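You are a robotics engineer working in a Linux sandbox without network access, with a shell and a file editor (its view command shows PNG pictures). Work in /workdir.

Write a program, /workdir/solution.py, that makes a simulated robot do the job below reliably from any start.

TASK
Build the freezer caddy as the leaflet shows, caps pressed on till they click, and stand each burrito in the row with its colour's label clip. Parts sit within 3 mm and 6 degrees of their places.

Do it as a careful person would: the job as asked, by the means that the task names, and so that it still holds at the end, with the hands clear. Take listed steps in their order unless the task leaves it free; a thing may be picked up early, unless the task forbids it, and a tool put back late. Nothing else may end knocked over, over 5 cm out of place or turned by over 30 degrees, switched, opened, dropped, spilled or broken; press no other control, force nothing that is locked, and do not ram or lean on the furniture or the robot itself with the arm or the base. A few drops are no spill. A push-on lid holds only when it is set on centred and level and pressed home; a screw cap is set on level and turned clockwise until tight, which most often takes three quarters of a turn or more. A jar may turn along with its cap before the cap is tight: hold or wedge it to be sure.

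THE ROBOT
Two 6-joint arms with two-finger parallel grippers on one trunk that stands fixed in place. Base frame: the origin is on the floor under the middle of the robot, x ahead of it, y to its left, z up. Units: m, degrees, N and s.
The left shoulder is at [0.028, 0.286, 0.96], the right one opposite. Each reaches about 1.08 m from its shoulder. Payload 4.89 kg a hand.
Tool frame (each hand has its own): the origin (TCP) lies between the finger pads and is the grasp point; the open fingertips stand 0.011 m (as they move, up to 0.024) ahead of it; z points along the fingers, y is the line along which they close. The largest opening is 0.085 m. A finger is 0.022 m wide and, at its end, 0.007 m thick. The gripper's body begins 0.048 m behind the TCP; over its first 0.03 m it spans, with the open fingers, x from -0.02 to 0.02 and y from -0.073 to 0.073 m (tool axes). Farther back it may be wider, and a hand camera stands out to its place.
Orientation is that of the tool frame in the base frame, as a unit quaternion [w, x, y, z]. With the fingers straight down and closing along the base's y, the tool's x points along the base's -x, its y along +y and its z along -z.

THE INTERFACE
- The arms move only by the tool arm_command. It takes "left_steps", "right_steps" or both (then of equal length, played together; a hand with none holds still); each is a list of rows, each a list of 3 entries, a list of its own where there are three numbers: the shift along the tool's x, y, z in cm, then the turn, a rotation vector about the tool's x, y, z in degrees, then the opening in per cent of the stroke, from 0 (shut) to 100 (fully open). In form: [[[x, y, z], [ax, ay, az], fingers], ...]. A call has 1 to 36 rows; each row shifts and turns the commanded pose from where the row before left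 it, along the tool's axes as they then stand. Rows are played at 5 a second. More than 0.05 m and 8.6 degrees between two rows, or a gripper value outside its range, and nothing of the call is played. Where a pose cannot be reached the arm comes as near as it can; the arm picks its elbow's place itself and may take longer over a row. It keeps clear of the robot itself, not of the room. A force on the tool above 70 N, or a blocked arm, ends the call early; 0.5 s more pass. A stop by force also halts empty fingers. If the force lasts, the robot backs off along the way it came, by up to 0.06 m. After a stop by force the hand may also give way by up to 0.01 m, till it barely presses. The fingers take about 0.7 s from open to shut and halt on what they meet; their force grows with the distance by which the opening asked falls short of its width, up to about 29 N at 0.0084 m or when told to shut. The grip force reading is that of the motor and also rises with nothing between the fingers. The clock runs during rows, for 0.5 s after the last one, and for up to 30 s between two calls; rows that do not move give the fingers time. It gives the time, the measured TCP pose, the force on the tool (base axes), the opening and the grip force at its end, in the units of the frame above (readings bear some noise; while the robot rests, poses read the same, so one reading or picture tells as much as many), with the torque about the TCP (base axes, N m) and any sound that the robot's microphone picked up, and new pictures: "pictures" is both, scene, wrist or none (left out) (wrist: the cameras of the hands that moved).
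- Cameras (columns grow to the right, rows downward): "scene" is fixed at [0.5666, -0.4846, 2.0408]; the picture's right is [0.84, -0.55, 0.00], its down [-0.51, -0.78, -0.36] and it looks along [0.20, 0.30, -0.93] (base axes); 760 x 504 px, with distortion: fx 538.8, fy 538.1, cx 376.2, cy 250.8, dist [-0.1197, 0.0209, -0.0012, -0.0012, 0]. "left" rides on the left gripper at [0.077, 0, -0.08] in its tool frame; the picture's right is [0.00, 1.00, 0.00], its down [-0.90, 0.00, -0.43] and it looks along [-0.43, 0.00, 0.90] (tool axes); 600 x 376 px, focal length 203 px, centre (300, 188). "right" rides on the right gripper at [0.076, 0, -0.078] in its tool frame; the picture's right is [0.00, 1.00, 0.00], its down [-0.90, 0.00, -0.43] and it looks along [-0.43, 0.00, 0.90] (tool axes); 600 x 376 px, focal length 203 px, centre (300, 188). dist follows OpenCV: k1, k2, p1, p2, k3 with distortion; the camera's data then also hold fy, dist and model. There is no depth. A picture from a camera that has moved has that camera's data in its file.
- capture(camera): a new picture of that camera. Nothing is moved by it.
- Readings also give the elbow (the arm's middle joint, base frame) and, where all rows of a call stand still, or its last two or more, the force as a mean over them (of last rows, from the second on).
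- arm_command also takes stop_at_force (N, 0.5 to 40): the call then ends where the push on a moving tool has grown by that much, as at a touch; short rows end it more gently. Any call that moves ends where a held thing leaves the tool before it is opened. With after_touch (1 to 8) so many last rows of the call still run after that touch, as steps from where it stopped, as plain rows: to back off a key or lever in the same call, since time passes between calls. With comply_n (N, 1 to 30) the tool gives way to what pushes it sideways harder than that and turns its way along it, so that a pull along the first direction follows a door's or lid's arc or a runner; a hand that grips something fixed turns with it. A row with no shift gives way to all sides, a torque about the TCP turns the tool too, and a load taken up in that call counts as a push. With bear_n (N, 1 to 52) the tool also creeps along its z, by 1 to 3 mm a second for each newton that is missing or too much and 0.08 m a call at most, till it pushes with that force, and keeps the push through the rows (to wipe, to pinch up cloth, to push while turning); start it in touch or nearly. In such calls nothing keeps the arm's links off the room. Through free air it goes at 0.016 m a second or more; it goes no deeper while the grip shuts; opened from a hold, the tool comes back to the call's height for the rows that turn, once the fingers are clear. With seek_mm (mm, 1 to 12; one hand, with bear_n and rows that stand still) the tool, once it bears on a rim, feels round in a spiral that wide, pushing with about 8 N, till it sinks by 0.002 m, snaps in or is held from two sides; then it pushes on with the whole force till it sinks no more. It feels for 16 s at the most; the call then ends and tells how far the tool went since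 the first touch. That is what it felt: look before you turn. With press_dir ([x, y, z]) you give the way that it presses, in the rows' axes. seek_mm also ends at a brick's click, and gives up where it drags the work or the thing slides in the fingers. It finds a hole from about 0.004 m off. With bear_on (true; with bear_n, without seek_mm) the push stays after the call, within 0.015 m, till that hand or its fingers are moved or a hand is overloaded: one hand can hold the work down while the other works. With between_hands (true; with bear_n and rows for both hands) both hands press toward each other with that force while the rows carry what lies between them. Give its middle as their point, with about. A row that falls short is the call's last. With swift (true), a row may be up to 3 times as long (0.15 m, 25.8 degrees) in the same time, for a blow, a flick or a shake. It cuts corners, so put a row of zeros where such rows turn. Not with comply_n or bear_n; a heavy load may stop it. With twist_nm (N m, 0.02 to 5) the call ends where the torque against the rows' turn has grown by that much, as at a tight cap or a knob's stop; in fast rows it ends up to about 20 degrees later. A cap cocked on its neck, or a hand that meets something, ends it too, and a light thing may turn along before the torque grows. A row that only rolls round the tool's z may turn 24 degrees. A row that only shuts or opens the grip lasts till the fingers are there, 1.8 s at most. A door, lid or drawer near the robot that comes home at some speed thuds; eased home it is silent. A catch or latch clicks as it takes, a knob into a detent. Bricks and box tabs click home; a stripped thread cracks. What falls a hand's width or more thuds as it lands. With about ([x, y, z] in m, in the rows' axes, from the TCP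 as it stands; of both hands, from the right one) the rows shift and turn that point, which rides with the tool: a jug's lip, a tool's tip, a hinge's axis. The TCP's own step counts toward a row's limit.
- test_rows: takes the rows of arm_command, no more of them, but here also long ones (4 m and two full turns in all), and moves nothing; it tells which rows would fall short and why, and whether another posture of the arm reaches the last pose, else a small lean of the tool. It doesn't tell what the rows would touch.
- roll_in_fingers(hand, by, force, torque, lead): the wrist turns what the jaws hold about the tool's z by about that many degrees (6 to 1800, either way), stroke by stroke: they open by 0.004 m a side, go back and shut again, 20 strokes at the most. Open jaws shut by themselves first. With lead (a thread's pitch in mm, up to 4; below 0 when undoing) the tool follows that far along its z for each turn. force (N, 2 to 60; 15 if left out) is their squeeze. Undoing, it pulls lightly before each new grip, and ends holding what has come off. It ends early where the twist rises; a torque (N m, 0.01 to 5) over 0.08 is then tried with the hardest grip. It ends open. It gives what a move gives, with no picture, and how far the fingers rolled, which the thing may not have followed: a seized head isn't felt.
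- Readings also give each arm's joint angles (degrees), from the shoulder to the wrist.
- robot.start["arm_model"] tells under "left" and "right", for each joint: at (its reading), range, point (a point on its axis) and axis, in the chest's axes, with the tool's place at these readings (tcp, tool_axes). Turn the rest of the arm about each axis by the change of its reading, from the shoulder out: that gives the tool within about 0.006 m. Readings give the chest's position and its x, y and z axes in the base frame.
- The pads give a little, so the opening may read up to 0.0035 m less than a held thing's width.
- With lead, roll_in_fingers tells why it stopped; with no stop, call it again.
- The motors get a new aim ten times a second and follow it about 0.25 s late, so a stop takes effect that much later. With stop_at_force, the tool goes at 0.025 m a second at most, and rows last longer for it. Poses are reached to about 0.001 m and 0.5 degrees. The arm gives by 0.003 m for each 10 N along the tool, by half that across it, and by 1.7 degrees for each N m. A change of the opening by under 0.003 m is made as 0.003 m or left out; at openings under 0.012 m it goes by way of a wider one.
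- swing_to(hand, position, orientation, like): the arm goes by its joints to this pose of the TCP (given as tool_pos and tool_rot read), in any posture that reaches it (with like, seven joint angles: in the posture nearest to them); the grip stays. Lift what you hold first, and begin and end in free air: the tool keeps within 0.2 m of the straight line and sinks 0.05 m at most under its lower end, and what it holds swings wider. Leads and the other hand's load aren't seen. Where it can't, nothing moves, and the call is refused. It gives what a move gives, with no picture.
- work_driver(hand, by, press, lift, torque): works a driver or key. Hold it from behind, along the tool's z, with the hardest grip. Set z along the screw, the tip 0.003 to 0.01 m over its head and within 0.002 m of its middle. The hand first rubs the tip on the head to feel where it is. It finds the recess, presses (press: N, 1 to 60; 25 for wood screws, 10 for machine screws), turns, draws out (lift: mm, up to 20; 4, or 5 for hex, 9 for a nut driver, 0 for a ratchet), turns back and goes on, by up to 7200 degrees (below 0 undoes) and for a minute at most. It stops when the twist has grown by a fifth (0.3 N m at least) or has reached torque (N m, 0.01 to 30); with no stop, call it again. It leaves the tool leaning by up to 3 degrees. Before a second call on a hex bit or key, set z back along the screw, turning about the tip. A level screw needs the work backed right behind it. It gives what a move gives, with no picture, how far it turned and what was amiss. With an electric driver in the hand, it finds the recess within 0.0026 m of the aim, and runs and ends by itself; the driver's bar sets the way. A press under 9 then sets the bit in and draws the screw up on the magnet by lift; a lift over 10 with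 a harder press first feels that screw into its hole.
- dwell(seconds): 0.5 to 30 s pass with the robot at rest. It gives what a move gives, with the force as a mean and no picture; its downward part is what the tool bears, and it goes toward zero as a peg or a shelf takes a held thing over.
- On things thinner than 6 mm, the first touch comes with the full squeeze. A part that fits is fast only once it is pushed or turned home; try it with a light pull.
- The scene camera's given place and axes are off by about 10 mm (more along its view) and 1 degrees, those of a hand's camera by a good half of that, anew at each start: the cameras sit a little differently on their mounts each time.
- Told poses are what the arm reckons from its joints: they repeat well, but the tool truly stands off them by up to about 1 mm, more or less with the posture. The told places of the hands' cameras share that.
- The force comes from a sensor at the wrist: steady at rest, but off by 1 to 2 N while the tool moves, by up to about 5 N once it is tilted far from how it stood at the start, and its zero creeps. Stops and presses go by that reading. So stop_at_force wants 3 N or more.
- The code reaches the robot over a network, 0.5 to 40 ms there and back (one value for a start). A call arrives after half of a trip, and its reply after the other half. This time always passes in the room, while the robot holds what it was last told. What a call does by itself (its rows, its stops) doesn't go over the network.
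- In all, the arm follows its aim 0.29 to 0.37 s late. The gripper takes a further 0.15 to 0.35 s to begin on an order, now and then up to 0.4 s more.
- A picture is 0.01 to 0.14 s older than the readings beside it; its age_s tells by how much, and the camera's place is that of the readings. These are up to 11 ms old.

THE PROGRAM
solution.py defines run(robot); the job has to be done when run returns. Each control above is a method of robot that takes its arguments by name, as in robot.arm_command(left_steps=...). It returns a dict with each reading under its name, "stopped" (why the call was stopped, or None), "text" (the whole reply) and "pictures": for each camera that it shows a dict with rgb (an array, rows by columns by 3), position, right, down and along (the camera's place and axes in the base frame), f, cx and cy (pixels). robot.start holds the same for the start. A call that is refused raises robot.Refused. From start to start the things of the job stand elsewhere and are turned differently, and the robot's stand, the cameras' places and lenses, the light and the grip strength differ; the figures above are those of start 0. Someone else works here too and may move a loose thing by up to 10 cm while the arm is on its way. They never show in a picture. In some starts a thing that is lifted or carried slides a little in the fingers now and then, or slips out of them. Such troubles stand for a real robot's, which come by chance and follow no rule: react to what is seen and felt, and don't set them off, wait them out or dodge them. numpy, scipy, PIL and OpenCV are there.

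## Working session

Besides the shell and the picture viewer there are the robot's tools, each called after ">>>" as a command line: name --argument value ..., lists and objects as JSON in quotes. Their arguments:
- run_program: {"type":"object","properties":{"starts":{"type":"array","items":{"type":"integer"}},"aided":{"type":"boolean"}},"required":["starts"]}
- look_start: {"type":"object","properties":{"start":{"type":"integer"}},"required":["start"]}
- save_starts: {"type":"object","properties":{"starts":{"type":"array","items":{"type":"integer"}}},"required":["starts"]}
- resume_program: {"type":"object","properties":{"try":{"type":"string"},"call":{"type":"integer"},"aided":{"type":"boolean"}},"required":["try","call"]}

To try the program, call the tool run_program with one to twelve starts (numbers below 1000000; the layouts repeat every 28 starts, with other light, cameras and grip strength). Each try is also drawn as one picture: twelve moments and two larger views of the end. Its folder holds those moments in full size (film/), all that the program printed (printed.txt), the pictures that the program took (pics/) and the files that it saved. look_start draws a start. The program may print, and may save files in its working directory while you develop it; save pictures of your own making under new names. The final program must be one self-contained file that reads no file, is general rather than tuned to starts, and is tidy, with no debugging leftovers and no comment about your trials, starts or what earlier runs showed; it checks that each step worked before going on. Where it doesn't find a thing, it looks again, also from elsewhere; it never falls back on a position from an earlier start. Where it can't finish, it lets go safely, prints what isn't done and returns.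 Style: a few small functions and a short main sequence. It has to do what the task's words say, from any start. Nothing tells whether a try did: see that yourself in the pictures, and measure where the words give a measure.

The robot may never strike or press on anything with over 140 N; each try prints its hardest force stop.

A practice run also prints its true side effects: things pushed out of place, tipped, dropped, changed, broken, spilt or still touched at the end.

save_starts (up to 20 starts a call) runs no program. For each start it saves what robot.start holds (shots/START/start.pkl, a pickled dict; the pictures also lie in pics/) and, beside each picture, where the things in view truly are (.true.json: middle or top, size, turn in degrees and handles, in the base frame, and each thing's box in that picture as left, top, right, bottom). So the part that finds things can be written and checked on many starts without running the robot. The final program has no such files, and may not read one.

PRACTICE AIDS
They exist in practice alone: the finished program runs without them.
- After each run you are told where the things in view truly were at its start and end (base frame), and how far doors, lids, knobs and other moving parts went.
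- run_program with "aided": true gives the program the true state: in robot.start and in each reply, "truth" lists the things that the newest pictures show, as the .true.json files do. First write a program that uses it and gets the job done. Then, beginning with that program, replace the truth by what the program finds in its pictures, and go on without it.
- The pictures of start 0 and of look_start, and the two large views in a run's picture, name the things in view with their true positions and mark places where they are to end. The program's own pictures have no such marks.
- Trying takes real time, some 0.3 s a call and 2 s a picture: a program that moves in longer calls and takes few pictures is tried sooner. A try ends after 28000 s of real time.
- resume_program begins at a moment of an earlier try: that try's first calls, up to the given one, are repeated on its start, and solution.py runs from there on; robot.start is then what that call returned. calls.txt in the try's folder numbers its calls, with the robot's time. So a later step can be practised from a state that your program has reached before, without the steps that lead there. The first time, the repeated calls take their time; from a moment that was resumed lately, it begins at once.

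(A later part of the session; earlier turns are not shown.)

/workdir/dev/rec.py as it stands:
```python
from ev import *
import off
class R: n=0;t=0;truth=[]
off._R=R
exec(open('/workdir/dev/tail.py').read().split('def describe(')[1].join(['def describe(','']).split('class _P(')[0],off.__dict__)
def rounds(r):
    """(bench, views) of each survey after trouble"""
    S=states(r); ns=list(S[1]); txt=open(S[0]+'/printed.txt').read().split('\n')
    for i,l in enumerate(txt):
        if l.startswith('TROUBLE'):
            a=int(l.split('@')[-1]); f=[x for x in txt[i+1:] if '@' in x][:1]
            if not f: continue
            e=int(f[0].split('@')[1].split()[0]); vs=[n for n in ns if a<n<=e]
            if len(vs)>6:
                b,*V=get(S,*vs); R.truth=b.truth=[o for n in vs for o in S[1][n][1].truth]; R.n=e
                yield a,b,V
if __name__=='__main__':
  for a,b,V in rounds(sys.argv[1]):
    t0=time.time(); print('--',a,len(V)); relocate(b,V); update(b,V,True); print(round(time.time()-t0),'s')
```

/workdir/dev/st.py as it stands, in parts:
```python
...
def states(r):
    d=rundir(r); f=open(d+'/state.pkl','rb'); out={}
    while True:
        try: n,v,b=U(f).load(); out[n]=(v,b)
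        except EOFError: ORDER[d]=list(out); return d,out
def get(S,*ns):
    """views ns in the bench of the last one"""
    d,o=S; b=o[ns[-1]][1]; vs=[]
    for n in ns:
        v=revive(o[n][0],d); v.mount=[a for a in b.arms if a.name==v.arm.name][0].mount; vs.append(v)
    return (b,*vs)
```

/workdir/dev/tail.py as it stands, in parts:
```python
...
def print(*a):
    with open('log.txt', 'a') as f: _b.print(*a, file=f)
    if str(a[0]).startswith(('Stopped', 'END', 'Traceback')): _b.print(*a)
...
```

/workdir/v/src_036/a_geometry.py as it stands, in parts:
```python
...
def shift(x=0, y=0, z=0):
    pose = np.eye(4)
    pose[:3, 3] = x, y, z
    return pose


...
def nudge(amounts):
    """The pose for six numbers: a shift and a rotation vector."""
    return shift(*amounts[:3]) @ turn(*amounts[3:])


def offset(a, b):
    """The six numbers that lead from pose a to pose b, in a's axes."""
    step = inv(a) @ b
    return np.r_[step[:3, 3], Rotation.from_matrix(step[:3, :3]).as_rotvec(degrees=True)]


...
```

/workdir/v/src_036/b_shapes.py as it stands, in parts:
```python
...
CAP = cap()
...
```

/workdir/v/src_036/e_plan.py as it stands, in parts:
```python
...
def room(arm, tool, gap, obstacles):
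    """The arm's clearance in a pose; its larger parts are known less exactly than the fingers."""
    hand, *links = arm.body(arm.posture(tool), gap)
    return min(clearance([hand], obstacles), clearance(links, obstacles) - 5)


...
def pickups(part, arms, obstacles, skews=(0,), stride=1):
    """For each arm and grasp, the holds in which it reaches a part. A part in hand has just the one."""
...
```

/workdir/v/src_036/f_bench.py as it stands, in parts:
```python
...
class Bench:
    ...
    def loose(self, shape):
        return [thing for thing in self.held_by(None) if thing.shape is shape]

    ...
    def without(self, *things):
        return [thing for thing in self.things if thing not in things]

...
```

>>> run_program --starts '[134,135,136,137,138]'

```text
start 134: the program ran to its end; ended at 2268 s after 670 calls; force stops 0; side effects: none; picture: runs/037_start134/film.png
truly, at the start (base frame, m): caddy base middle [0.81, 0.045, 0.951], turned -72.0 degrees; side panel middle [0.723, 0.253, 0.948], turned -72.0 degrees; end panel middle [0.627, 0.223, 0.948], turned -72.0 degrees; short divider middle [0.813, -0.191, 0.948], turned -72.0 degrees; side panel middle [0.77, 0.268, 0.948], turned -72.0 degrees; end panel middle [0.675, 0.238, 0.948], turned -72.0 degrees; short divider middle [0.86, -0.175, 0.948], turned -72.0 degrees; long divider middle [0.908, -0.16, 0.948], turned -72.0 degrees; label clip middle [0.932, -0.087, 0.915], turned -59.0 degrees; frozen burrito middle [0.573, 0.384, 0.931], turned 14.0 degrees; frozen burrito middle [0.646, 0.407, 0.931], turned 19.0 degrees; frozen burrito middle [0.808, 0.474, 0.931], turned 14.0 degrees; label clip middle [0.75, -0.234, 0.935], turned 99.0 degrees; frozen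 burrito middle [0.815, -0.368, 0.931], turned 13.0 degrees; frozen burrito middle [0.887, -0.345, 0.931], turned -161.0 degrees; frozen burrito middle [1.093, -0.285, 0.931], turned -143.0 degrees
truly, at the end (base frame, m): caddy base middle [0.81, 0.045, 0.951], turned -72.0 degrees; side panel middle [0.864, 0.063, 0.952], turned -72.0 degrees; end panel middle [0.836, -0.034, 0.952], turned -162.0 degrees; short divider middle [0.802, 0.072, 0.952], turned 18.0 degrees; side panel middle [0.757, 0.029, 0.952], turned -72.0 degrees; end panel middle [0.785, 0.125, 0.952], turned 18.0 degrees; short divider middle [0.819, 0.019, 0.952], turned 18.0 degrees; long divider middle [0.811, 0.045, 0.952], turned -72.0 degrees; label clip middle [0.72, -0.066, 0.915], turned -133.0 degrees; frozen burrito middle [0.573, 0.384, 0.931], turned 14.0 degrees; frozen burrito middle [0.646, 0.407, 0.931], turned 19.0 degrees; frozen burrito middle [0.808, 0.474, 0.931], turned 14.0 degrees; label clip middle [0.75, -0.234, 0.935], turned 99.0 degrees; frozen burrito middle [0.815, -0.368, 0.931], turned 13.0 degrees; frozen burrito middle [0.887, -0.345, 0.931], turned -161.0 degrees; frozen burrito middle [1.093, -0.285, 0.931], turned -143.0 degrees
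Stopped, as the cap did not stay where it was put. Not in place: cap, red clip, green clip, red burrito, red burrito, red burrito, green burrito, green burrito, green burrito.
END calls 670 time 2267.7 cpu 324 MB 906 longest 26

start 135: the program ran to its end; ended at 1825 s after 624 calls; force stops 0; side effects: none; picture: runs/037_start135/film.png
truly, at the start (base frame, m): caddy base middle [0.81, 0.045, 0.951], turned -72.0 degrees; side panel middle [0.723, 0.253, 0.948], turned -72.0 degrees; end panel middle [0.627, 0.222, 0.948], turned -72.0 degrees; short divider middle [0.813, -0.191, 0.948], turned -72.0 degrees; side panel middle [0.77, 0.268, 0.948], turned -72.0 degrees; end panel middle [0.675, 0.238, 0.948], turned -72.0 degrees; short divider middle [0.86, -0.175, 0.948], turned -72.0 degrees; long divider middle [0.908, -0.16, 0.948], turned -72.0 degrees; label clip middle [0.693, -0.1, 0.915], turned -87.0 degrees; frozen burrito middle [0.575, 0.373, 0.931], turned 11.0 degrees; frozen burrito middle [0.646, 0.407, 0.931], turned 19.0 degrees; frozen burrito middle [0.771, 0.416, 0.931], turned 53.0 degrees; label clip middle [1.018, -0.233, 0.927], turned 37.0 degrees; frozen burrito middle [0.825, -0.393, 0.931], turned 4.0 degrees; frozen burrito middle [0.887, -0.345, 0.931], turned -161.0 degrees; frozen burrito middle [0.96, -0.322, 0.931], turned -158.0 degrees
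truly, at the end (base frame, m): caddy base middle [0.811, 0.045, 0.951], turned -73.0 degrees; side panel middle [0.864, 0.062, 0.952], turned -73.0 degrees; end panel middle [0.836, -0.035, 0.952], turned -163.0 degrees; short divider middle [0.803, 0.072, 0.952], turned 17.0 degrees; side panel middle [0.757, 0.028, 0.952], turned -73.0 degrees; end panel middle [0.786, 0.126, 0.952], turned 17.0 degrees; short divider middle [0.819, 0.019, 0.952], turned 17.0 degrees; long divider middle [0.811, 0.046, 0.952], turned -73.0 degrees; label clip middle [0.756, 0.028, 0.983], turned -73.0 degrees; frozen burrito middle [0.783, 0.036, 0.977], turned -30.0 degrees; frozen burrito middle [0.799, -0.019, 0.977], turned 16.0 degrees; frozen burrito middle [0.769, 0.089, 0.977], turned -43.0 degrees; frozen burrito middle [0.823, 0.105, 0.977], turned 32.0 degrees; frozen burrito middle [0.836, 0.054, 0.977], turned 62.0 degrees; frozen burrito middle [0.854, -0.001, 0.977], turned 62.0 degrees; post cap middle [0.841, 0.144, 0.992], turned -75.0 degrees
END calls 624 time 1825.4 cpu 238 MB 708 longest 27

start 136: the program ran to its end; ended at 1206 s after 461 calls; force stops 0; side effects: none; picture: runs/037_start136/film.png
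truly, at the start (base frame, m): caddy base middle [0.81, 0.045, 0.951], turned -72.0 degrees; side panel middle [0.723, 0.253, 0.948], turned -72.0 degrees; end panel middle [0.627, 0.222, 0.948], turned -72.0 degrees; short divider middle [0.813, -0.191, 0.948], turned -72.0 degrees; side panel middle [0.77, 0.268, 0.948], turned -72.0 degrees; end panel middle [0.675, 0.238, 0.948], turned -72.0 degrees; short divider middle [0.86, -0.175, 0.948], turned -72.0 degrees; long divider middle [0.908, -0.16, 0.948], turned -72.0 degrees; label clip middle [0.659, -0.097, 0.927], turned 79.0 degrees; frozen burrito middle [0.574, 0.384, 0.931], turned 14.0 degrees; frozen burrito middle [0.646, 0.407, 0.931], turned 19.0 degrees; frozen burrito middle [0.807, 0.483, 0.931], turned 27.0 degrees; label clip middle [0.65, -0.034, 0.927], turned 19.0 degrees; frozen burrito middle [0.815, -0.368, 0.931], turned 13.0 degrees; frozen burrito middle [0.887, -0.345, 0.931], turned -161.0 degrees; frozen burrito middle [1.044, -0.238, 0.931], turned -154.0 degrees
truly, at the end (base frame, m): caddy base middle [0.811, 0.045, 0.951], turned -72.0 degrees; side panel middle [0.864, 0.062, 0.952], turned -72.0 degrees; end panel middle [0.837, -0.036, 0.952], turned -162.0 degrees; short divider middle [0.803, 0.071, 0.952], turned 18.0 degrees; side panel middle [0.757, 0.027, 0.952], turned -72.0 degrees; end panel middle [0.785, 0.124, 0.952], turned 18.0 degrees; short divider middle [0.82, 0.018, 0.952], turned 18.0 degrees; long divider middle [0.811, 0.044, 0.952], turned -72.0 degrees; label clip middle [0.758, 0.027, 0.983], turned 108.0 degrees; frozen burrito middle [0.767, 0.09, 0.977], turned -28.0 degrees; frozen burrito middle [0.787, 0.036, 0.977], turned -27.0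 degrees; frozen burrito middle [0.802, -0.017, 0.977], turned 18.0 degrees; label clip middle [0.864, 0.062, 0.983], turned -72.0 degrees; frozen burrito middle [0.823, 0.106, 0.977], turned 34.0 degrees; frozen burrito middle [0.836, 0.054, 0.977], turned 62.0 degrees; frozen burrito middle [0.856, 0.0, 0.977], turned 63.0 degrees
END calls 461 time 1206.5 cpu 158 MB 504 longest 26

start 137: the program ran to its end; ended at 1197 s after 453 calls; force stops 0; side effects: none; picture: runs/037_start137/film.png
truly, at the start (base frame, m): caddy base middle [0.846, -0.061, 0.951], turned -72.0 degrees; side panel middle [0.758, 0.147, 0.948], turned -72.0 degrees; end panel middle [0.663, 0.116, 0.948], turned -72.0 degrees; short divider middle [0.848, -0.297, 0.948], turned -72.0 degrees; side panel middle [0.806, 0.162, 0.948], turned -72.0 degrees; end panel middle [0.71, 0.132, 0.948], turned -72.0 degrees; short divider middle [0.896, -0.282, 0.948], turned -72.0 degrees; long divider middle [0.943, -0.266, 0.948], turned -72.0 degrees; label clip middle [0.746, -0.284, 0.927], turned 63.0 degrees; frozen burrito middle [0.62, 0.258, 0.931], turned 16.0 degrees; frozen burrito middle [0.681, 0.301, 0.931], turned 19.0 degrees; frozen burrito middle [0.846, 0.331, 0.931], turned 57.0 degrees; label clip middle [0.716, -0.144, 0.927], turned 138.0 degrees; frozen burrito middle [0.853, -0.482, 0.931], turned 10.0 degrees; frozen burrito middle [0.923, -0.451, 0.931], turned -161.0 degrees; frozen burrito middle [1.057, -0.387, 0.931], turned -161.0 degrees
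truly, at the end (base frame, m): caddy base middle [0.846, -0.059, 0.951], turned -71.0 degrees; side panel middle [0.899, -0.042, 0.952], turned -71.0 degrees; end panel middle [0.819, 0.021, 0.952], turned -161.0 degrees; short divider middle [0.837, -0.032, 0.952], turned 19.0 degrees; side panel middle [0.793, -0.077, 0.952], turned -72.0 degrees; end panel middle [0.873, -0.138, 0.952], turned -161.0 degrees; short divider middle [0.855, -0.085, 0.952], turned 19.0 degrees; long divider middle [0.846, -0.058, 0.952], turned 108.0 degrees; label clip middle [0.793, -0.078, 0.983], turned -72.0 degrees; frozen burrito middle [0.838, -0.122, 0.977], turned 4.0 degrees; frozen burrito middle [0.82, -0.068, 0.977], turned -26.0 degrees; frozen burrito middle [0.802, -0.016, 0.977], turned -87.0 degrees; label clip middle [0.899, -0.041, 0.983], turned 109.0 degrees; frozen burrito middle [0.871, -0.049, 0.977], turned 33.0 degrees; frozen burrito middle [0.857, 0.005, 0.977], turned 34.0 degrees; frozen burrito middle [0.887, -0.103, 0.977], turned 58.0 degrees
END calls 453 time 1197.3 cpu 126 MB 481 longest 26

start 138: the program ran to its end; ended at 1420 s after 531 calls; force stops 0; side effects: none; picture: runs/037_start138/film.png
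truly, at the start (base frame, m): caddy base middle [0.775, 0.08, 0.951], turned -72.0 degrees; side panel middle [0.687, 0.288, 0.948], turned -72.0 degrees; end panel middle [0.592, 0.258, 0.948], turned -72.0 degrees; short divider middle [0.777, -0.155, 0.948], turned -72.0 degrees; side panel middle [0.735, 0.304, 0.948], turned -72.0 degrees; end panel middle [0.64, 0.273, 0.948], turned -72.0 degrees; short divider middle [0.825, -0.14, 0.948], turned -72.0 degrees; long divider middle [0.872, -0.125, 0.948], turned -72.0 degrees; label clip middle [0.968, -0.104, 0.927], turned 158.0 degrees; frozen burrito middle [0.547, 0.405, 0.931], turned 13.0 degrees; frozen burrito middle [0.611, 0.442, 0.931], turned 19.0 degrees; frozen burrito middle [0.827, 0.448, 0.931], turned 38.0 degrees; label clip middle [0.694, -0.112, 0.927], turned -72.0 degrees; frozen burrito middle [0.782, -0.335, 0.931], turned 15.0 degrees; frozen burrito middle [0.864, -0.322, 0.931], turned -152.0 degrees; frozen burrito middle [1.014, -0.262, 0.931], turned -146.0 degrees
truly, at the end (base frame, m): caddy base middle [0.774, 0.08, 0.951], turned -72.0 degrees; side panel middle [0.828, 0.098, 0.952], turned -72.0 degrees; end panel middle [0.801, 0.0, 0.952], turned -162.0 degrees; short divider middle [0.766, 0.106, 0.952], turned 18.0 degrees; side panel middle [0.721, 0.062, 0.952], turned -72.0 degrees; end panel middle [0.749, 0.16, 0.952], turned 18.0 degrees; short divider middle [0.784, 0.053, 0.952], turned 18.0 degrees; long divider middle [0.775, 0.079, 0.952], turned -72.0 degrees; label clip middle [0.72, 0.062, 0.983], turned -72.0 degrees; frozen burrito middle [0.747, 0.07, 0.977], turned -28.0 degrees; frozen burrito middle [0.767, 0.017, 0.977], turned 17.0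 degrees; frozen burrito middle [0.732, 0.123, 0.977], turned -27.0 degrees; label clip middle [0.828, 0.097, 0.983], turned -72.0 degrees; frozen burrito middle [0.785, 0.142, 0.977], turned 18.0 degrees; frozen burrito middle [0.818, 0.036, 0.977], turned 63.0 degrees; frozen burrito middle [0.801, 0.089, 0.977], turned 64.0 degrees
END calls 531 time 1420.5 cpu 181 MB 533 longest 26
```

```bash
cd /workdir && cat dev/odd.sh dev/log.sh; N=70 W=170 dev/odd.sh 037_start134 037_start135 037_start136 037_start137 037_start138
```

```text
#!/bin/bash
for r in "$@"; do echo "== $r"; grep -v "^\.\|TEXT\|lookout" $(ls -d /workdir/runs/*$r | tail -1)/log.txt | grep -E "TROUBLE|BRUSH|ROCK|SHORT|JAMMED|MOVE|PASS|DRAG|dragged|touched|left at|doubted|again|NOT found|Stopped|FAILED|Traceback|Error|INJECT|STOPPED" | grep -v "slipped out\|doubted" | sed -e 's/  */ /g' -e 's/\[ /[/g' -e 's/ \]/]/g' -e 's/-0\. /0 /g' -e 's/\. / /g' -e 's/\.]/]/g' -e 's/ t[0-9]* (/ (/g' -e 's/found again/F/' -e 's/\[\([0-9.]*\) [0-9. ]*\] \(askew \)\?@/\1 \2@/' -e 's/stopped in row/row/' -e 's/; the commanded.*one//' -e 's/ of [0-9]* at/ at/' | awk '/JAMMED/{j++; if(j>1) next} !/JAMMED/{if(j>1) print "  x" j; j=0} {k=$1 $2 $3; if($1=="F" && k==pk && $0 ~ /TRUE\[-?0/) next; pk=k; print}' | cut -c1-${W:-120} | head -${N:-45}; done
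#!/bin/bash
grep -v "^\.\|TEXT\|lookout\|  found" $(ls -d /workdir/runs/*$1 | tail -1)/log.txt | sed -e 's/  */ /g' -e 's/\[ /[/g' -e 's/ \]/]/g' -e 's/-0\. /0 /g' -e 's/-0\.]/0]/g' -e 's/\. / /g' -e 's/\.]/]/g'
== 037_start134
TROUBLE the cap is not where it was @258
 F cap 0.93 @293 (106 116 8 up+z yaw 31) 
 F cap 0.91 @313 (106 116 8 up+z yaw 40) 
MOVE red clip @313 (160 78 5 up+y yaw 15) to @313 (80 -120 5 up-y yaw 120) [R c120 t35 r-0 e62 s-161 o54 g(-0 14)] [R c102 t35 r-0 e80 s111 o54 g(-0 14)]
 left at 0.86 [0.6 0 0.5 0 -0.7 0] 
DRAG cap @326 (106 116 8 up+z yaw 40) to @326 (126 96 8 up+z yaw 40) 1 of 1 right [6 64 36 -19 41 -118]
 touched [2.9 -0.4 -2.8 0.1 -0.1 -0.3] [2.1 0.8 1]
 dragged [-1.6 -0.5 2 0.1 0 -0.4] [1.8 0.8 0.3]
 left at 0.0 [0 0 0 0 0 -0] 
TROUBLE the cap did not stay where it was put @333
DRAG cap @367 (108 115 8 up+z yaw 28) to @367 (128 95 8 up+z yaw 28) 1 of 1 right [5 63 36 -19 42 -118]
 touched [2.3 0.7 -3.4 -0.2 0.2 0.1] [1.9 0.9 0.7]
 dragged [-2.3 0.6 2.3 0 0 0.2] [2.3 1.1 -0.2]
 left at 0.0 [0 0 0 0 0 -0] 
TROUBLE the cap did not stay where it was put @372
 F cap 0.99 @408 (110 113 8 up+z yaw 53) 
 F cap 0.96 @427 (110 113 8 up+z yaw 54) 
DRAG cap @427 (110 113 8 up+z yaw 54) to @427 (130 93 8 up+z yaw 54) 1 of 1 right [5 63 37 -19 42 -117]
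 touched [2.3 0.5 -3.3 -0.1 -0.1 0.2] [2.2 0 0.1]
 dragged [-2.3 -0.1 2 -0.1 -0.1 0.2] [1.4 0.7 -0.6]
 left at 0.0 [0 0 0 0 0 0] 
TROUBLE the cap did not stay where it was put @432
 F cap 0.96 @466 (111 111 8 up+z yaw 63) 
 F cap 0.92 @486 (112 111 8 up+z yaw 78) 
DRAG cap @486 (112 111 8 up+z yaw 78) to @486 (132 91 8 up+z yaw 78) 1 of 1 right [5 62 38 -19 42 -117]
 touched [2.9 -0.7 -3 0.5 0.1 0.2] [2.4 -1.5 0.5]
 dragged [-2.3 -0.5 1.9 0.4 0.1 0.2] [2.1 0.1 -1.2]
 left at 0.0 [0 0 0 0 0 0] 
TROUBLE the cap did not stay where it was put @491
 F cap 0.98 @524 (112 110 8 up+z yaw 53) 
 F cap 0.93 @543 (112 110 8 up+z yaw 65) 
DRAG cap @543 (112 110 8 up+z yaw 65) to @543 (132 90 8 up+z yaw 65) 1 of 1 right [5 62 38 -19 42 -117]
 touched [2.5 0.6 -3.5 -0.2 0 0.3] [2.6 0.2 0]
 dragged [-3 1 2.2 -0.2 0 0.3] [2.3 -0.3 -1]
 left at 0.0 [0 0 0 0 0 -0] 
TROUBLE the cap did not stay where it was put @549
 F cap 0.92 @584 (114 108 8 up+z yaw 51) 
 F cap 0.89 @604 (114 108 8 up+z yaw 38) 
DRAG cap @604 (114 108 8 up+z yaw 38) to @604 (134 88 8 up+z yaw 38) 1 of 1 right [5 62 39 -19 42 -117]
 touched [2 0.4 -3.4 -0.3 0.1 0.2] [2.3 -0.1 -1.9]
 dragged [-8.3 0.1 6 -0.3 0.1 0.2] [2.2 -0.4 -0.7]
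 left at 0.0 [0 0 0 0 0 0] 
TROUBLE the cap did not stay where it was put @610
 F cap 0.91 @645 (110 110 8 up+z yaw 29) 
 F cap 0.91 @662 (111 110 8 up+z yaw 28) 
DRAG cap @662 (111 110 8 up+z yaw 28) to @662 (131 90 8 up+z yaw 28) 1 of 1 right [5 62 38 -19 42 -117]
 touched [2.5 -0.2 -3.2 0.4 0 -0.1] [1.5 -0.9 -0.1]
 dragged [-4.4 0 3.9 0.2 0 -0.1] [1.5 -0.6 -0.4]
 left at 0.0 [0 0 0 0 0 0] 
TROUBLE the cap did not stay where it was put @668
FAILED 10 cap the cap did not stay where it was put @668
Stopped, as the cap did not stay where it was put Not in place: cap, red clip, green clip, red burrito, red burrito, red burrito, green burrito, green burrito, green burr
== 037_start135
 STOPPED row 5 (right hand): the held thing left the tool call 158
 F short divider 0.9 @194 (219 -30 38 up+z yaw -2) 
 F short divider 0.88 @212 (219 -30 38 up+z yaw -2) 
MOVE red clip @331 (90 -164 5 up+y yaw 162) to @331 (0 -120 5 up-y yaw -150) [L c82 t0 r-0 e50 s32 o54 g(-0 -0)] [L c85 t0 r-0 e64 s-107 o54 g(-0 -0)] [L c110 t45 r-0 e70
TROUBLE the red clip is not where it was @338
 F red clip 0.83 @370 (36 -143 5 up+y yaw 166) 
 F red clip 0.88 @388 (36 -144 5 up+y yaw 166) 
MOVE red clip @388 (36 -144 5 up+y yaw 166) to @388 (0 -120 5 up-y yaw -150) [L c82 t0 r-0 e60 s32 o54 g(-0 -0)] [L c85 t0 r-0 e64 s-107 o54 g(-0 -0)] [L c110 t45 r-0 e70
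 left at 0.99 [-0.7 0 0.8 0 0 -0] 
MOVE red clip @403 (1 -120 5 up-y yaw -150) to @403 (0 -120 17 up+z yaw 60) [R c98 t35 r0 e98 s28 o54 g(0 14)] [R c110 t55 r0 e98 s-118 o54 g(0 14)] [L c1 t0 r0 e63 s13 o
 left at 1.0 [-0.1 0.3 0 0 0 -0.6] 
MOVE green clip @438 (323 98 17 up+z yaw -77) to @438 (520 -40 17 up+z yaw 90) [R c11 t30 r0 e39 s29 o22 g(-8 23)] [R c11 t30 r0 e64 s32 o22 g(-8 23)] [R c88 t20 r0 e33 s
 left at 0.95 [0.7 0.7 0 0 0 0.2] 
MOVE green clip @454 (519 -39 17 up+z yaw 90) to @454 (80 -120 17 up+z yaw 60) [R c5 t15 r0 e46 s33 o22 g(-4 25)] [R c5 t15 r0 e80 s-29 o22 g(-4 25)] [L c5 t15 r0 e63 s18
 left at 0.94 [1.5 -0.3 0 0 0 0.2] 
== 037_start136
TROUBLE the right arm would not reach @387
MOVE green burrito @425 (350 121 21 up+y yaw -174) to @425 (360 120 21 up+x yaw -60) [R c149 t33 r15 e22 s-62 o62 g(14 43)] [R c22 t30 r0 e27 s53 o52 g(14 43)] [R c40 t60
 left at 0.79 [0 -4.4 -2.7 -3.3 0 0] 
== 037_start137
 ROCK at [-6.8 0.3 -31.3 0 -0.3 -0.3]
 JAMMED (0, 0) True [-28.6 1.7 -31.3 0.1 0 0.1] [-0.2 1.8 -2.4] 41.7
== 037_start138
 JAMMED (0, 0.0) True [-7.4 -0.7 -13.5 0 0 -0.3] [2.4 0.4 3.1] 9.6
MOVE green clip @312 (157 -137 17 up+z yaw -1) to @312 (80 -120 17 up+z yaw 60) [R c99 t45 r0 e116 s3 o54 g(-0 18)] [R c101 t45 r0 e100 s67 o54 g(-0 18)] [L c1 t0 r0 e62 
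 left at 0.9 [-0.4 2.4 0 0 0 1.2] 
TROUBLE the red burrito is not where it was @395
 F red burrito 0.77 @428 (-389 178 21 up+y yaw -163) 
 F red burrito 0.71 @442 (-389 179 21 up+y yaw -163) 
```

View /workdir/runs/037_start134/film.png

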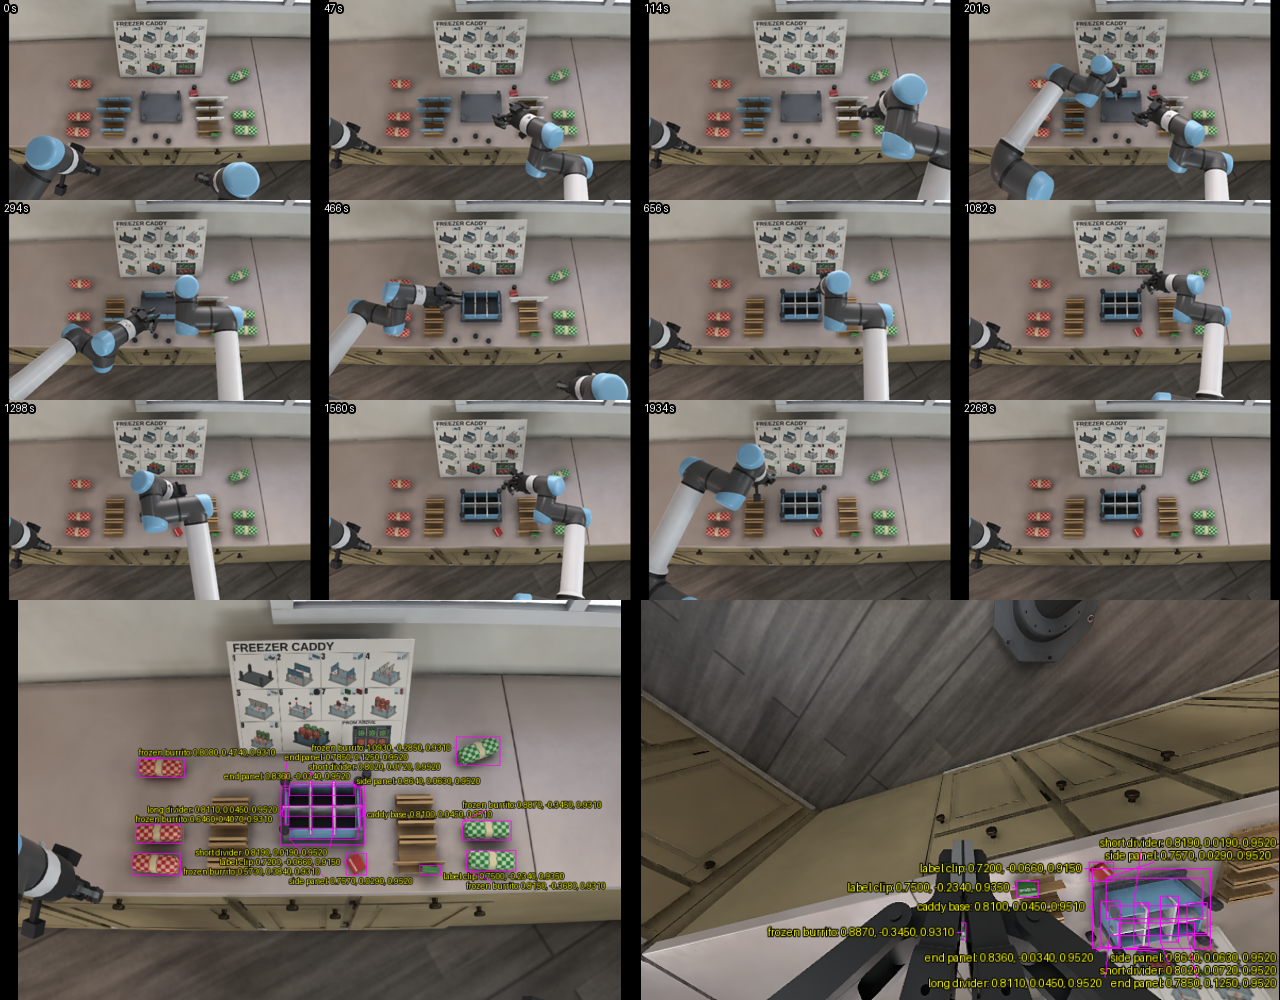

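View /workdir/runs/037_start135/film.png

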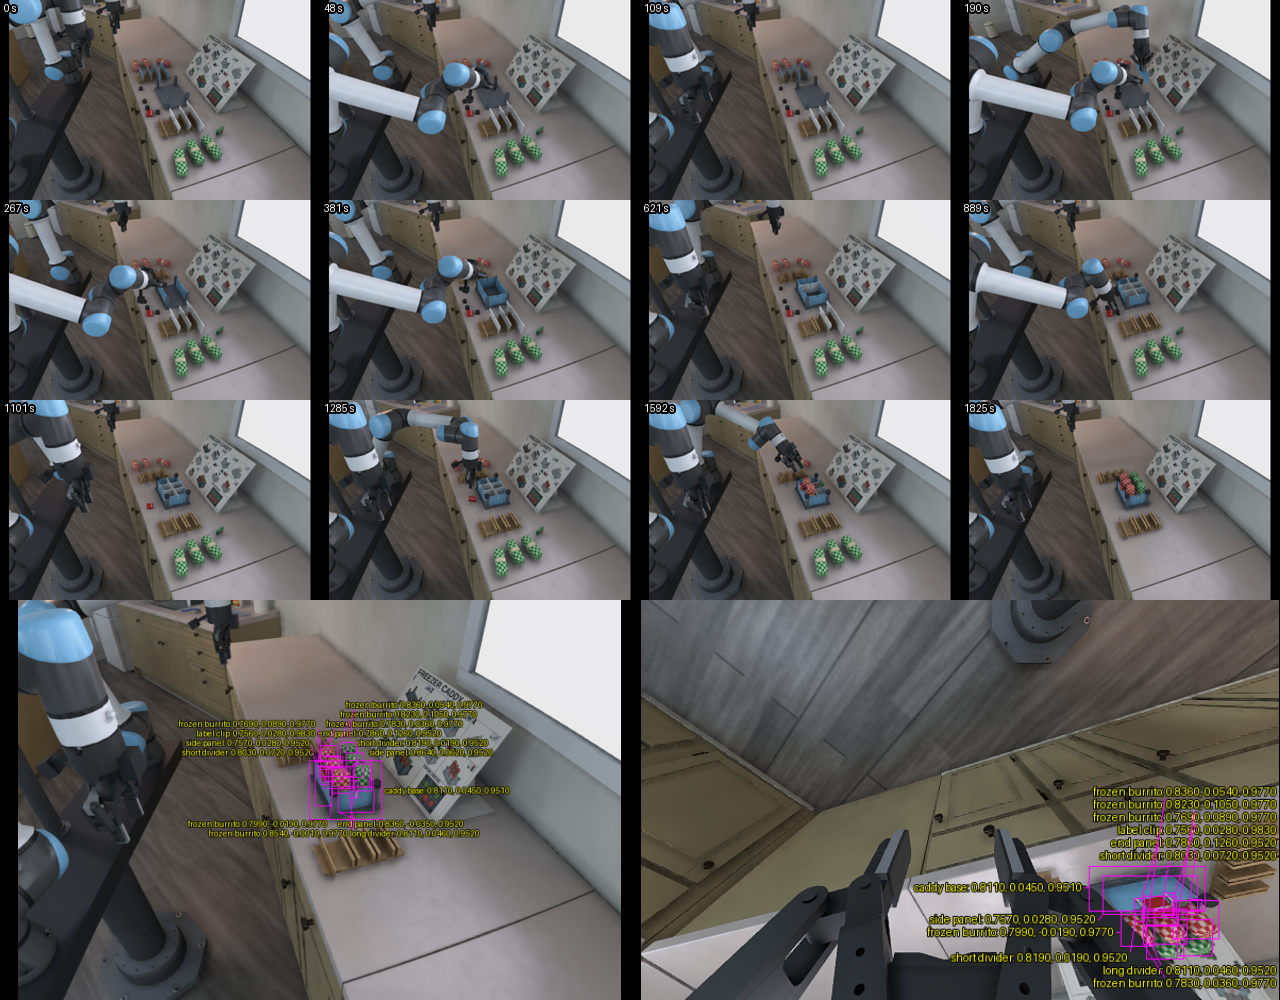

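```bash
cd /workdir && cat dev/st.py; sed -n 1,200p dev/tail.py | cut -c1-220; cat dev/t89.py | cut -c1-240
```

```text
from off import *
ORDER={}
class U(pickle.Unpickler):
    def persistent_load(s,p): return None if p[0]=='none' else fingers(p[1]) if p[0]=='fingers' else globals()[p[1]]
def rundir(r): return sorted(glob.glob('/workdir/runs/*%s'%r))[-1]
def revive(v,d):
    if v.light is not None: return v
    f=[f for f in sorted(glob.glob(d+'/pics/*.png'),key=lambda f:int(f.split('/')[-1].split('_')[0])) if '/000_' not in f][ORDER[d].index(v.n)]; assert v.arm.name in f; v.raw=cv2.imread(f)[...,::-1].copy()
    keep=dict(local=v.local,robot_parts=v.robot_parts)
    View.__init__(v,v.arm,dict(rgb=v.raw,f=v.focal,cx=v.centre[0]+.5,cy=v.centre[1]+.5),[]); v.__dict__.update(keep); return v
def states(r):
    d=rundir(r); f=open(d+'/state.pkl','rb'); out={}
    while True:
        try: n,v,b=U(f).load(); out[n]=(v,b)
        except EOFError: ORDER[d]=list(out); return d,out
def get(S,*ns):
    """views ns in the bench of the last one"""
    d,o=S; b=o[ns[-1]][1]; vs=[]
    for n in ns:
        v=revive(o[n][0],d); v.mount=[a for a in b.arms if a.name==v.arm.name][0].mount; vs.append(v)
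    return (b,*vs)


# ---- development helpers
import pickle as _pickle, time as _time, traceback as _tb, io as _io
np.set_printoptions(suppress=True, linewidth=200, precision=2)
import builtins as _b
def print(*a):
    with open('log.txt', 'a') as f: _b.print(*a, file=f)
    if str(a[0]).startswith(('Stopped', 'END', 'Traceback')): _b.print(*a)
class _Rec:
    def __init__(s, robot): s.r, s.n, s.start, s.Refused, s.truth, s.t = robot, 0, robot.start, robot.Refused, {}, 0; s.note(robot.start)
    longest = last = 0
    def note(s, r):
        s.longest, s.last = max(s.longest, _time.process_time() - s.last), _time.process_time()
        s.t = r.get('time_s', s.t)
        for p in (r.get('pictures') or {}).values(): p['n'] = s.n
        if r.get('truth') is not None: s.truth = r['truth']
        if r.get('heard') and r['heard'] != 'snap': print('   HEARD', r['heard'], 'call', s.n)
        if r.get('stopped') and 'as much as was asked' not in r['stopped']: print('   STOPPED', r['stopped'], 'call', s.n)
        odd = [l for l in r.get('text', '').split('\n') if l and 'joints allow' not in l and not l.startswith(('left_', 'right_', 'chest', 'time', 'heard', 'stopped', 'picture'))]
        if odd and 'time_s' in r and s.n: print('   TEXT', odd, s.n)
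        return r
    def arm_command(s, **k):
        s.n += 1
        if _D.get('now') and _D['now'][0] == _D.get('phase'):
            key = [a for a in k if a.endswith('_steps')][0]; rows = k[key]
            if rows[0][2] == 0 and len(rows) > 2:
                cut = min(int(_D['now'][1]), len(rows) - 2) if _D['now'][1] > 1 else max(int(_D['now'][1] * (len(rows) - 2 if _D['phase'] != 'lower' else 8)), 0); gap = (_B[0].arms[key[0] == 'r'].gap + 9) / .85
                tail = (rows[cut:cut + 3] + [[[0, 0, 0], [0, 0, 0], 0]] * 6)[:6]
                k = {key: rows[:cut][:30] + [[a, b, gap] for a, b, _ in tail]}
                r = s.note(s.r.arm_command(**k)); s.n += 1
                print('INJECT', _D.pop('now'), 'row', cut, 'of', len(rows), 'at', (inv(_B[0].site) @ np.r_[np.multiply(r[key[:-5] + 'tool_pos'], 1000), 1])[:3].round(), '@%d' % s.n)
                r = s.note(s.r.arm_command(**{key: [[[0, 0, 0], [0, 0, 0], 0]] * 6})); r['stopped'] = 'the held thing left the tool'
                return r
        return s.note(s.r.arm_command(**k))
    def capture(s, **k): s.n += 1; return s.note(s.r.capture(**k))
    def dwell(s, **k): s.n += 1; return s.note(s.r.dwell(**k))
def describe(bench, t):
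    P = inv(bench.site) @ t.pose
    up = int(np.argmax(abs(P[2, :3]))); ax = 0 if up == 2 or 'burr' not in t.shape.name else 2
    return '@%d t%d (%.0f %.0f %.0f up%s%s yaw %.0f) %s' % (_R.n, _R.t, *P[:3, 3], '+-'[int(P[2, up] < 0)], 'xyz'[up], np.degrees(np.arctan2(P[1, ax], P[0, ax])), truth_error(bench, t))
def describe_hold(h):
    p = h.arm.posture(h.tool)
    return '[%s c%.0f t%.0f r%.0f e%.0f s%.0f o%.0f g(%.0f %.0f)]' % (h.arm.name[0].upper(), h.cost, np.degrees(np.arccos(min(1, -h.tool[2, 2]))), np.degrees(np.arcsin(h.tool[2, 1])), p[2], p[5], h.grasp.opening, h.grasp
def truth_error(bench, t):
    c = [o for o in _R.truth if o['name'].split()[-1] == t.shape.name.split()[-1]]
    if not c: return ''
    o = min(c, key=lambda o: norm(np.multiply(o['centre'], 1000) - t.pose[:3, 3]))
    return 'TRUE%s tilt %s' % (((np.multiply(o['centre'], 1000) - t.pose[:3, 3]) @ bench.site[:3, :3]).round(1), o.get('tilt'))
class _P(_pickle.Pickler):
    def persistent_id(s, o):
        if isinstance(o, type) and o.__name__ in ('Thing', 'Frame', 'View', 'Arm', 'Bench', 'Grasp', 'Hold'): return ('global', o.__name__)
        if isinstance(o, Shape):
            n = [k for k, v in globals().items() if v is o]
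            return ('global', n[0]) if n else ('fingers', [g for g in range(-2, 90) if fingers(g) is o][0])
        if isinstance(o, _Rec): return ('none',)
        if isinstance(o, np.ndarray) and o.size > 20000: return ('none',)
_vi = View.__init__
def _vinit(self, arm, picture, *a):
    _vi(self, arm, picture, *a); self.n, self.arm = picture['n'], arm
    if _B[0] is not None:
        with open('state.pkl', 'ab') as f: _B[0].truth = _R.truth; _P(f).dump((self.n, self, _B[0]))
View.__init__ = _vinit
_B = [None]; _bi = Bench.__init__
def _binit(self, robot): _bi(self, robot); _B[0] = self
Bench.__init__ = _binit
_D = {}
def _phased(f, name):
    def g(*a, **k):
        old = _D.get('phase'); _D['phase'] = name if name != 'carry' or a[0].held_by(a[1]) else None
        try: return f(*a, **k)
        finally: _D['phase'] = old
    return g
Bench.travel, take, lower = _phased(Bench.travel, 'carry'), _phased(take, 'lift'), _phased(lower, 'lower')
_install = install
def install(bench, shape, goal):
    i = [g is goal for _, g in STEPS].index(True)
    if i > _CFG.get('last', 99): return
    rng = np.random.default_rng([_R.seed, i, _CFG.get('seed', 0)]); _D.pop('now', None)
    if i in _CFG.get('drops', {}): _D['now'] = _CFG['drops'][i]
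    elif _CFG.get('early'): _D['now'] = ('carry', int(rng.integers(2, 10))) if rng.random() < _CFG['p'] else None
    elif rng.random() < _CFG.get('p', 0): _D['now'] = (str(rng.choice(['carry', 'lower', 'lift'], p=[.8, .1, .1])), round(rng.random(), 2))
    try: _install(bench, shape, goal)
    except Trouble as t:
        print('FAILED', i, shape.name, t, '@%d' % _R.n); _D['fails'] = _D.get('fails', 0) + 1
        if not _CFG.get('p') or _D['fails'] > 1 or bench.loads(): raise
def _resume(robot):
    import base64
    class U(_pickle.Unpickler):
        def persistent_load(s, p): return None if p[0] == 'none' else fingers(p[1]) if p[0] == 'fingers' else globals()[p[1]]
    b = _B[0] = U(_io.BytesIO(base64.b64decode(_CFG['state']))).load()[2]; b.robot = robot
    for a in b.arms: a.robot = robot; a.read(robot.start)
    try:
        if _CFG.get('recover'): recover(b, 0)
        for shape, goal in STEPS: install(b, shape, goal)
    except Trouble as t: print('Stopped', t)
    withdraw(b)
_run = _resume if 'state' in _CFG else run
def run(robot):
    global _R
    _R = _Rec(robot); _R.n = _CFG.get('n', 0); _R.seed = int(abs(robot.start['left_tool_pos'][0] * 1e4 + robot.start['right_tool_pos'][1] * 1e7)); t0 = _time.process_time()
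    try: _run(_R)
    except Exception: print(_tb.format_exc())
    print('END calls', _R.n, 'time', _R.t, 'cpu', round(_time.process_time() - t0), 'MB', __import__('resource').getrusage(0).ru_maxrss // 1000, 'longest', round(_R.longest))
# offline chains from recorded fallen panels
from rec import *
import off
class Done(Exception): pass
def build(case):
    run,a,site,things,centre,i=case
    b=Bench(FakeRobot(0)); b.site=site; T=[Thing(getattr(off,n),l) for n,l,h in things]
    for t,(n,l,h) in zip(T,things): t.holder=None if h is None else T[h]
    b.things=T; b.base=[t for t in T if t.shape is BASE][0]; return b,T[i]
LOG=[]; rng=np.random.default_rng(0)
def d(b,P): P=inv(b.site)@P; return '(%.0f %.0f %.0f y%.0f)'%(*P[:3,3],np.degrees(np.arctan2(P[1,0],P[0,0])))
def put(b,h,p): p.local,p.holder=h.pose,None; LOG.append('move %s%s'%(p.shape.name,d(b,p.pose)))
def ins(*a): LOG.append('direct'); raise Done
def drg(b,p,plan):
    if plan:
        P=plan.motions[-1]@p.pose
        if p.askew and p.shape in PANELS and clearance([Thing(p.shape,P)],b.without(p)[1:])>1: P=shift(*P[:2,3],COUNTER)@turn(z=np.degrees(np.arctan2(P[1,0],P[0,0])))@p.shape.rests[1]
        Q=turned(P,shift(*rng.normal(size=2)*2)@turn(z=rng.normal()*3)); p.local=Q if clearance([Thing(p.shape,Q)],b.without(p)[1:])>0 else P
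        LOG.append('drag %s %s%d/%d%s'%(p.shape.name,plan.arm.name[0],len(plan.motions),len(plan.poses),d(b,p.pose)))
    return bool(plan)
def cin(b,h,p): a=h.arm; a.pose=h.tool; p.local,p.holder,a.grasp=inv(h.grasp.pose),a,h.grasp; LOG.append('pass to '+a.name[0])
off.close_in=cin; Arm.grip=Arm.move=lambda *a,**k:None
off.take=lambda *a:None; off.put_down=put; off.insert=ins; off.drag=drg; off.print=lambda *a:None; off.truth_error=lambda *a:''
def chain(b,p,n=16):
    LOG.clear()
    b.stand_by=lambda *a:None; b.travel=lambda a,g:setattr(a,'pose',g); sh=p.shape
    b.things=b.without(*[])
    loose=b.loose; b.loose=lambda s:[p] if s is sh else loose(s)
    try:
        for i in range(n): t0=time.time(); off.advance(b,sh,[g for s,g in STEPS if s is sh and not b.filled(g)][0]); LOG.append('[%.0fs b%d]'%(time.time()-t0,p.brush))
    except Done: return True
    except Trouble as t: LOG.append(str(t))
    return False
def allcases(): return [c for k in '012' if os.path.exists('/workdir/v/fallen%s.pkl'%k) for c in pickle.load(open('/workdir/v/fallen%s.pkl'%k,'rb'))]
if __name__=='__main__':
  C=allcases(); sel=eval(sys.argv[1])
  for i in sel:
    if i>=len(C): break
    b,p=build(C[i]); t0=time.time(); s=d(b,p.pose)+' tilt%.0f'%np.degrees(np.arcsin(min(1,abs(p.pose[2,1]))))
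    ok=chain(b,p); print(i,C[i][0],C[i][1],p.shape.name,s,'OK' if ok else 'FAIL','%.0fs'%(time.time()-t0),*LOG,flush=True)
```

```bash
cd /workdir/v && cat > ../dev/t106.py <<'EOF'
from st import *
S=states('037_start134'); print([n for n in S[1] if 300<n<380])
b,v=get(S,367 if 367 in S[1] else [n for n in S[1] if n<=367][-1])
for t in b.things: 
    P=inv(b.site)@t.pose; print(t.shape.name, P[:3,3].round(), t.holder is not None)
cap=b.loose(CAP)[0]; obs=b.without(cap)
print(b.site.round(2))
for grasp,holds in pickups(cap,b.arms,obs):
    out=[]
    for h in holds[:24]:
        poses = [(h.tool @ nudge(offset(h.tool, h.away) * i / 3), h.grasp.opening) for i in range(4)]+[(shift(z=lift) @ h.tool, h.grasp.width) for lift in np.linspace(0, (h.above - h.tool)[2, 3], 3)]
        rs=[room(h.arm,t,g,obs) for t,g in poses]
        T=inv(b.site)@h.tool
        worst=min(obs,key=lambda o:min(room(h.arm,t,g,[o]) for t,g in poses))
        out.append('%s h%.0f t%.0f r%.1f/%d %s'%(h.arm.name[0],np.degrees(np.arctan2(T[1,2],T[0,2])),np.degrees(np.arccos(-T[2,2])),min(rs),np.argmin(rs),worst.shape.name[:4]))
    print(out)
EOF
OMP_NUM_THREADS=1 python ../dev/t106.py; ls ../runs/037_start134/pics | sed -n 95,125p | xargs
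```

```text
[303, 308, 310, 313, 316, 318, 326, 333, 338, 340, 342, 345, 347, 349, 351, 355, 357, 359, 361, 363, 365, 367, 372, 377, 379]
counter [-192. -790.    0.] False
base [-1. -2.  1.] False
leaflet [ -0. 171.   0.] False
leaflet [ -0. 171.   0.] True
rack [-224.  -51.    0.] False
rack [225. -43.   0.] False
side panel [-2. 54. 43.] True
side panel [  0. -58.  43.] True
end panel [83. -0. 43.] True
end panel [-85.  -3.  43.] True
long divider [-1. -2. 43.] True
short divider [-29.  -2.  43.] True
short divider [27. -1. 43.] True
red burrito [-394.  -54.   21.] False
red burrito [-392. -129.   21.] False
red burrito [-411.  120.   21.] False
green burrito [ 395. -116.   21.] False
green burrito [394. -40.  21.] False
green burrito [397. 172.  21.] False
red clip [  79. -120.    5.] False
green clip [ 249. -139.   25.] False
cap [-88.  55.  81.] True
cap [84. 58. 81.] True
cap [-86. -61.  81.] True
cap [126.  96.   8.] False
[[  0.29   0.96   0.   811.64]
 [ -0.96   0.29   0.    45.83]
 [  0.     0.     1.   910.  ]
 [  0.     0.     0.     1.  ]]
[]
[]
[]
['l h55 t30 r-22.5/0 long', 'l h40 t30 r-26.0/0 shor', 'l h25 t30 r-20.6/0 shor', 'l h70 t30 r-27.2/0 end ', 'l h10 t30 r-25.8/4 cap']
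['l h55 t40 r-27.8/5 long', 'l h40 t40 r-28.0/0 shor', 'l h70 t40 r-27.2/6 end ', 'l h25 t40 r-22.8/6 cap', 'l h85 t40 r-21.5/5 cap', 'l h10 t40 r-25.6/5 cap', 'l h-5 t40 r-16.9/4 side']
['l h55 t50 r-28.6/0 cap', 'l h40 t50 r-28.5/0 cap', 'l h70 t50 r-28.6/0 cap', 'l h25 t50 r-38.2/0 cap', 'l h85 t50 r-16.4/4 end ', 'l h10 t50 r-26.6/3 cap', 'l h-5 t50 r-17.2/4 side', 'l h100 t50 r-9.9/0 base']
[]
['l h10 t30 r-25.8/4 cap', 'l h25 t30 r-20.4/0 cap', 'l h70 t30 r-25.6/4 cap', 'l h40 t30 r-16.2/0 cap']
[]
[]
[]
[]
[]
[]
[]
['r h85 t20 r-18.1/4 cap', 'r h100 t20 r-21.9/4 cap', 'r h70 t20 r-13.5/0 cap', 'r h115 t20 r-17.5/4 cap', 'r h130 t20 r-7.4/5 cap', 'r h55 t20 r-8.8/0 long']
['r h85 t30 r-26.6/4 cap', 'r h100 t30 r-19.5/4 cap', 'r h70 t30 r-27.2/0 end ', 'r h115 t30 r-6.9/4 cap', 'r h55 t30 r-22.5/0 long', 'r h130 t30 r-0.2/0 base', 'r h145 t30 r2.8/4 coun', 'r h40 t30 r-26.0/0 shor']
['r h85 t40 r-21.5/5 cap', 'r h100 t40 r-12.5/0 base', 'r h70 t40 r-27.2/5 end ', 'r h115 t40 r-11.9/0 rack', 'r h55 t40 r-27.8/0 long', 'r h130 t40 r-9.0/0 rack', 'r h40 t40 r-28.0/6 shor', 'r h145 t40 r-12.3/0 rack', 'r h160 t40 r-10.9/5 rack']
['r h85 t50 r-16.4/4 end ', 'r h100 t50 r-9.9/0 base', 'r h70 t50 r-27.6/6 end ', 'r h115 t50 r-22.4/0 rack', 'r h55 t50 r-26.4/2 shor', 'r h130 t50 r-28.3/0 rack', 'r h40 t50 r-27.4/5 shor', 'r h145 t50 r-20.8/0 rack', 'r h160 t50 r-20.3/0 rack']
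['r h115 t15 r-18.1/4 cap', 'r h100 t15 r-20.5/4 cap']
['r h145 t30 r2.8/4 coun', 'r h130 t30 r-0.2/0 base', 'r h40 t30 r-16.2/0 cap', 'r h55 t30 r-19.2/0 cap', 'r h115 t30 r-6.9/4 cap', 'r h70 t30 r-25.6/4 cap', 'r h100 t30 r-19.5/4 cap']
[]
[]
[]
[]
[]
179_right.json 179_right.png 180_left.json 180_left.png 184_right.json 184_right.png 186_right.json 186_right.png 195_right.json 195_right.png 196_left.json 196_left.png 202_right.json 202_right.png 203_left.json 203_left.png 208_left.json 208_left.png 210_left.json 210_left.png 216_left.json 216_left.png 217_right.json 217_right.png 224_left.json 224_left.png 225_right.json 225_right.png 230_left.json 230_left.png 232_left.json
```

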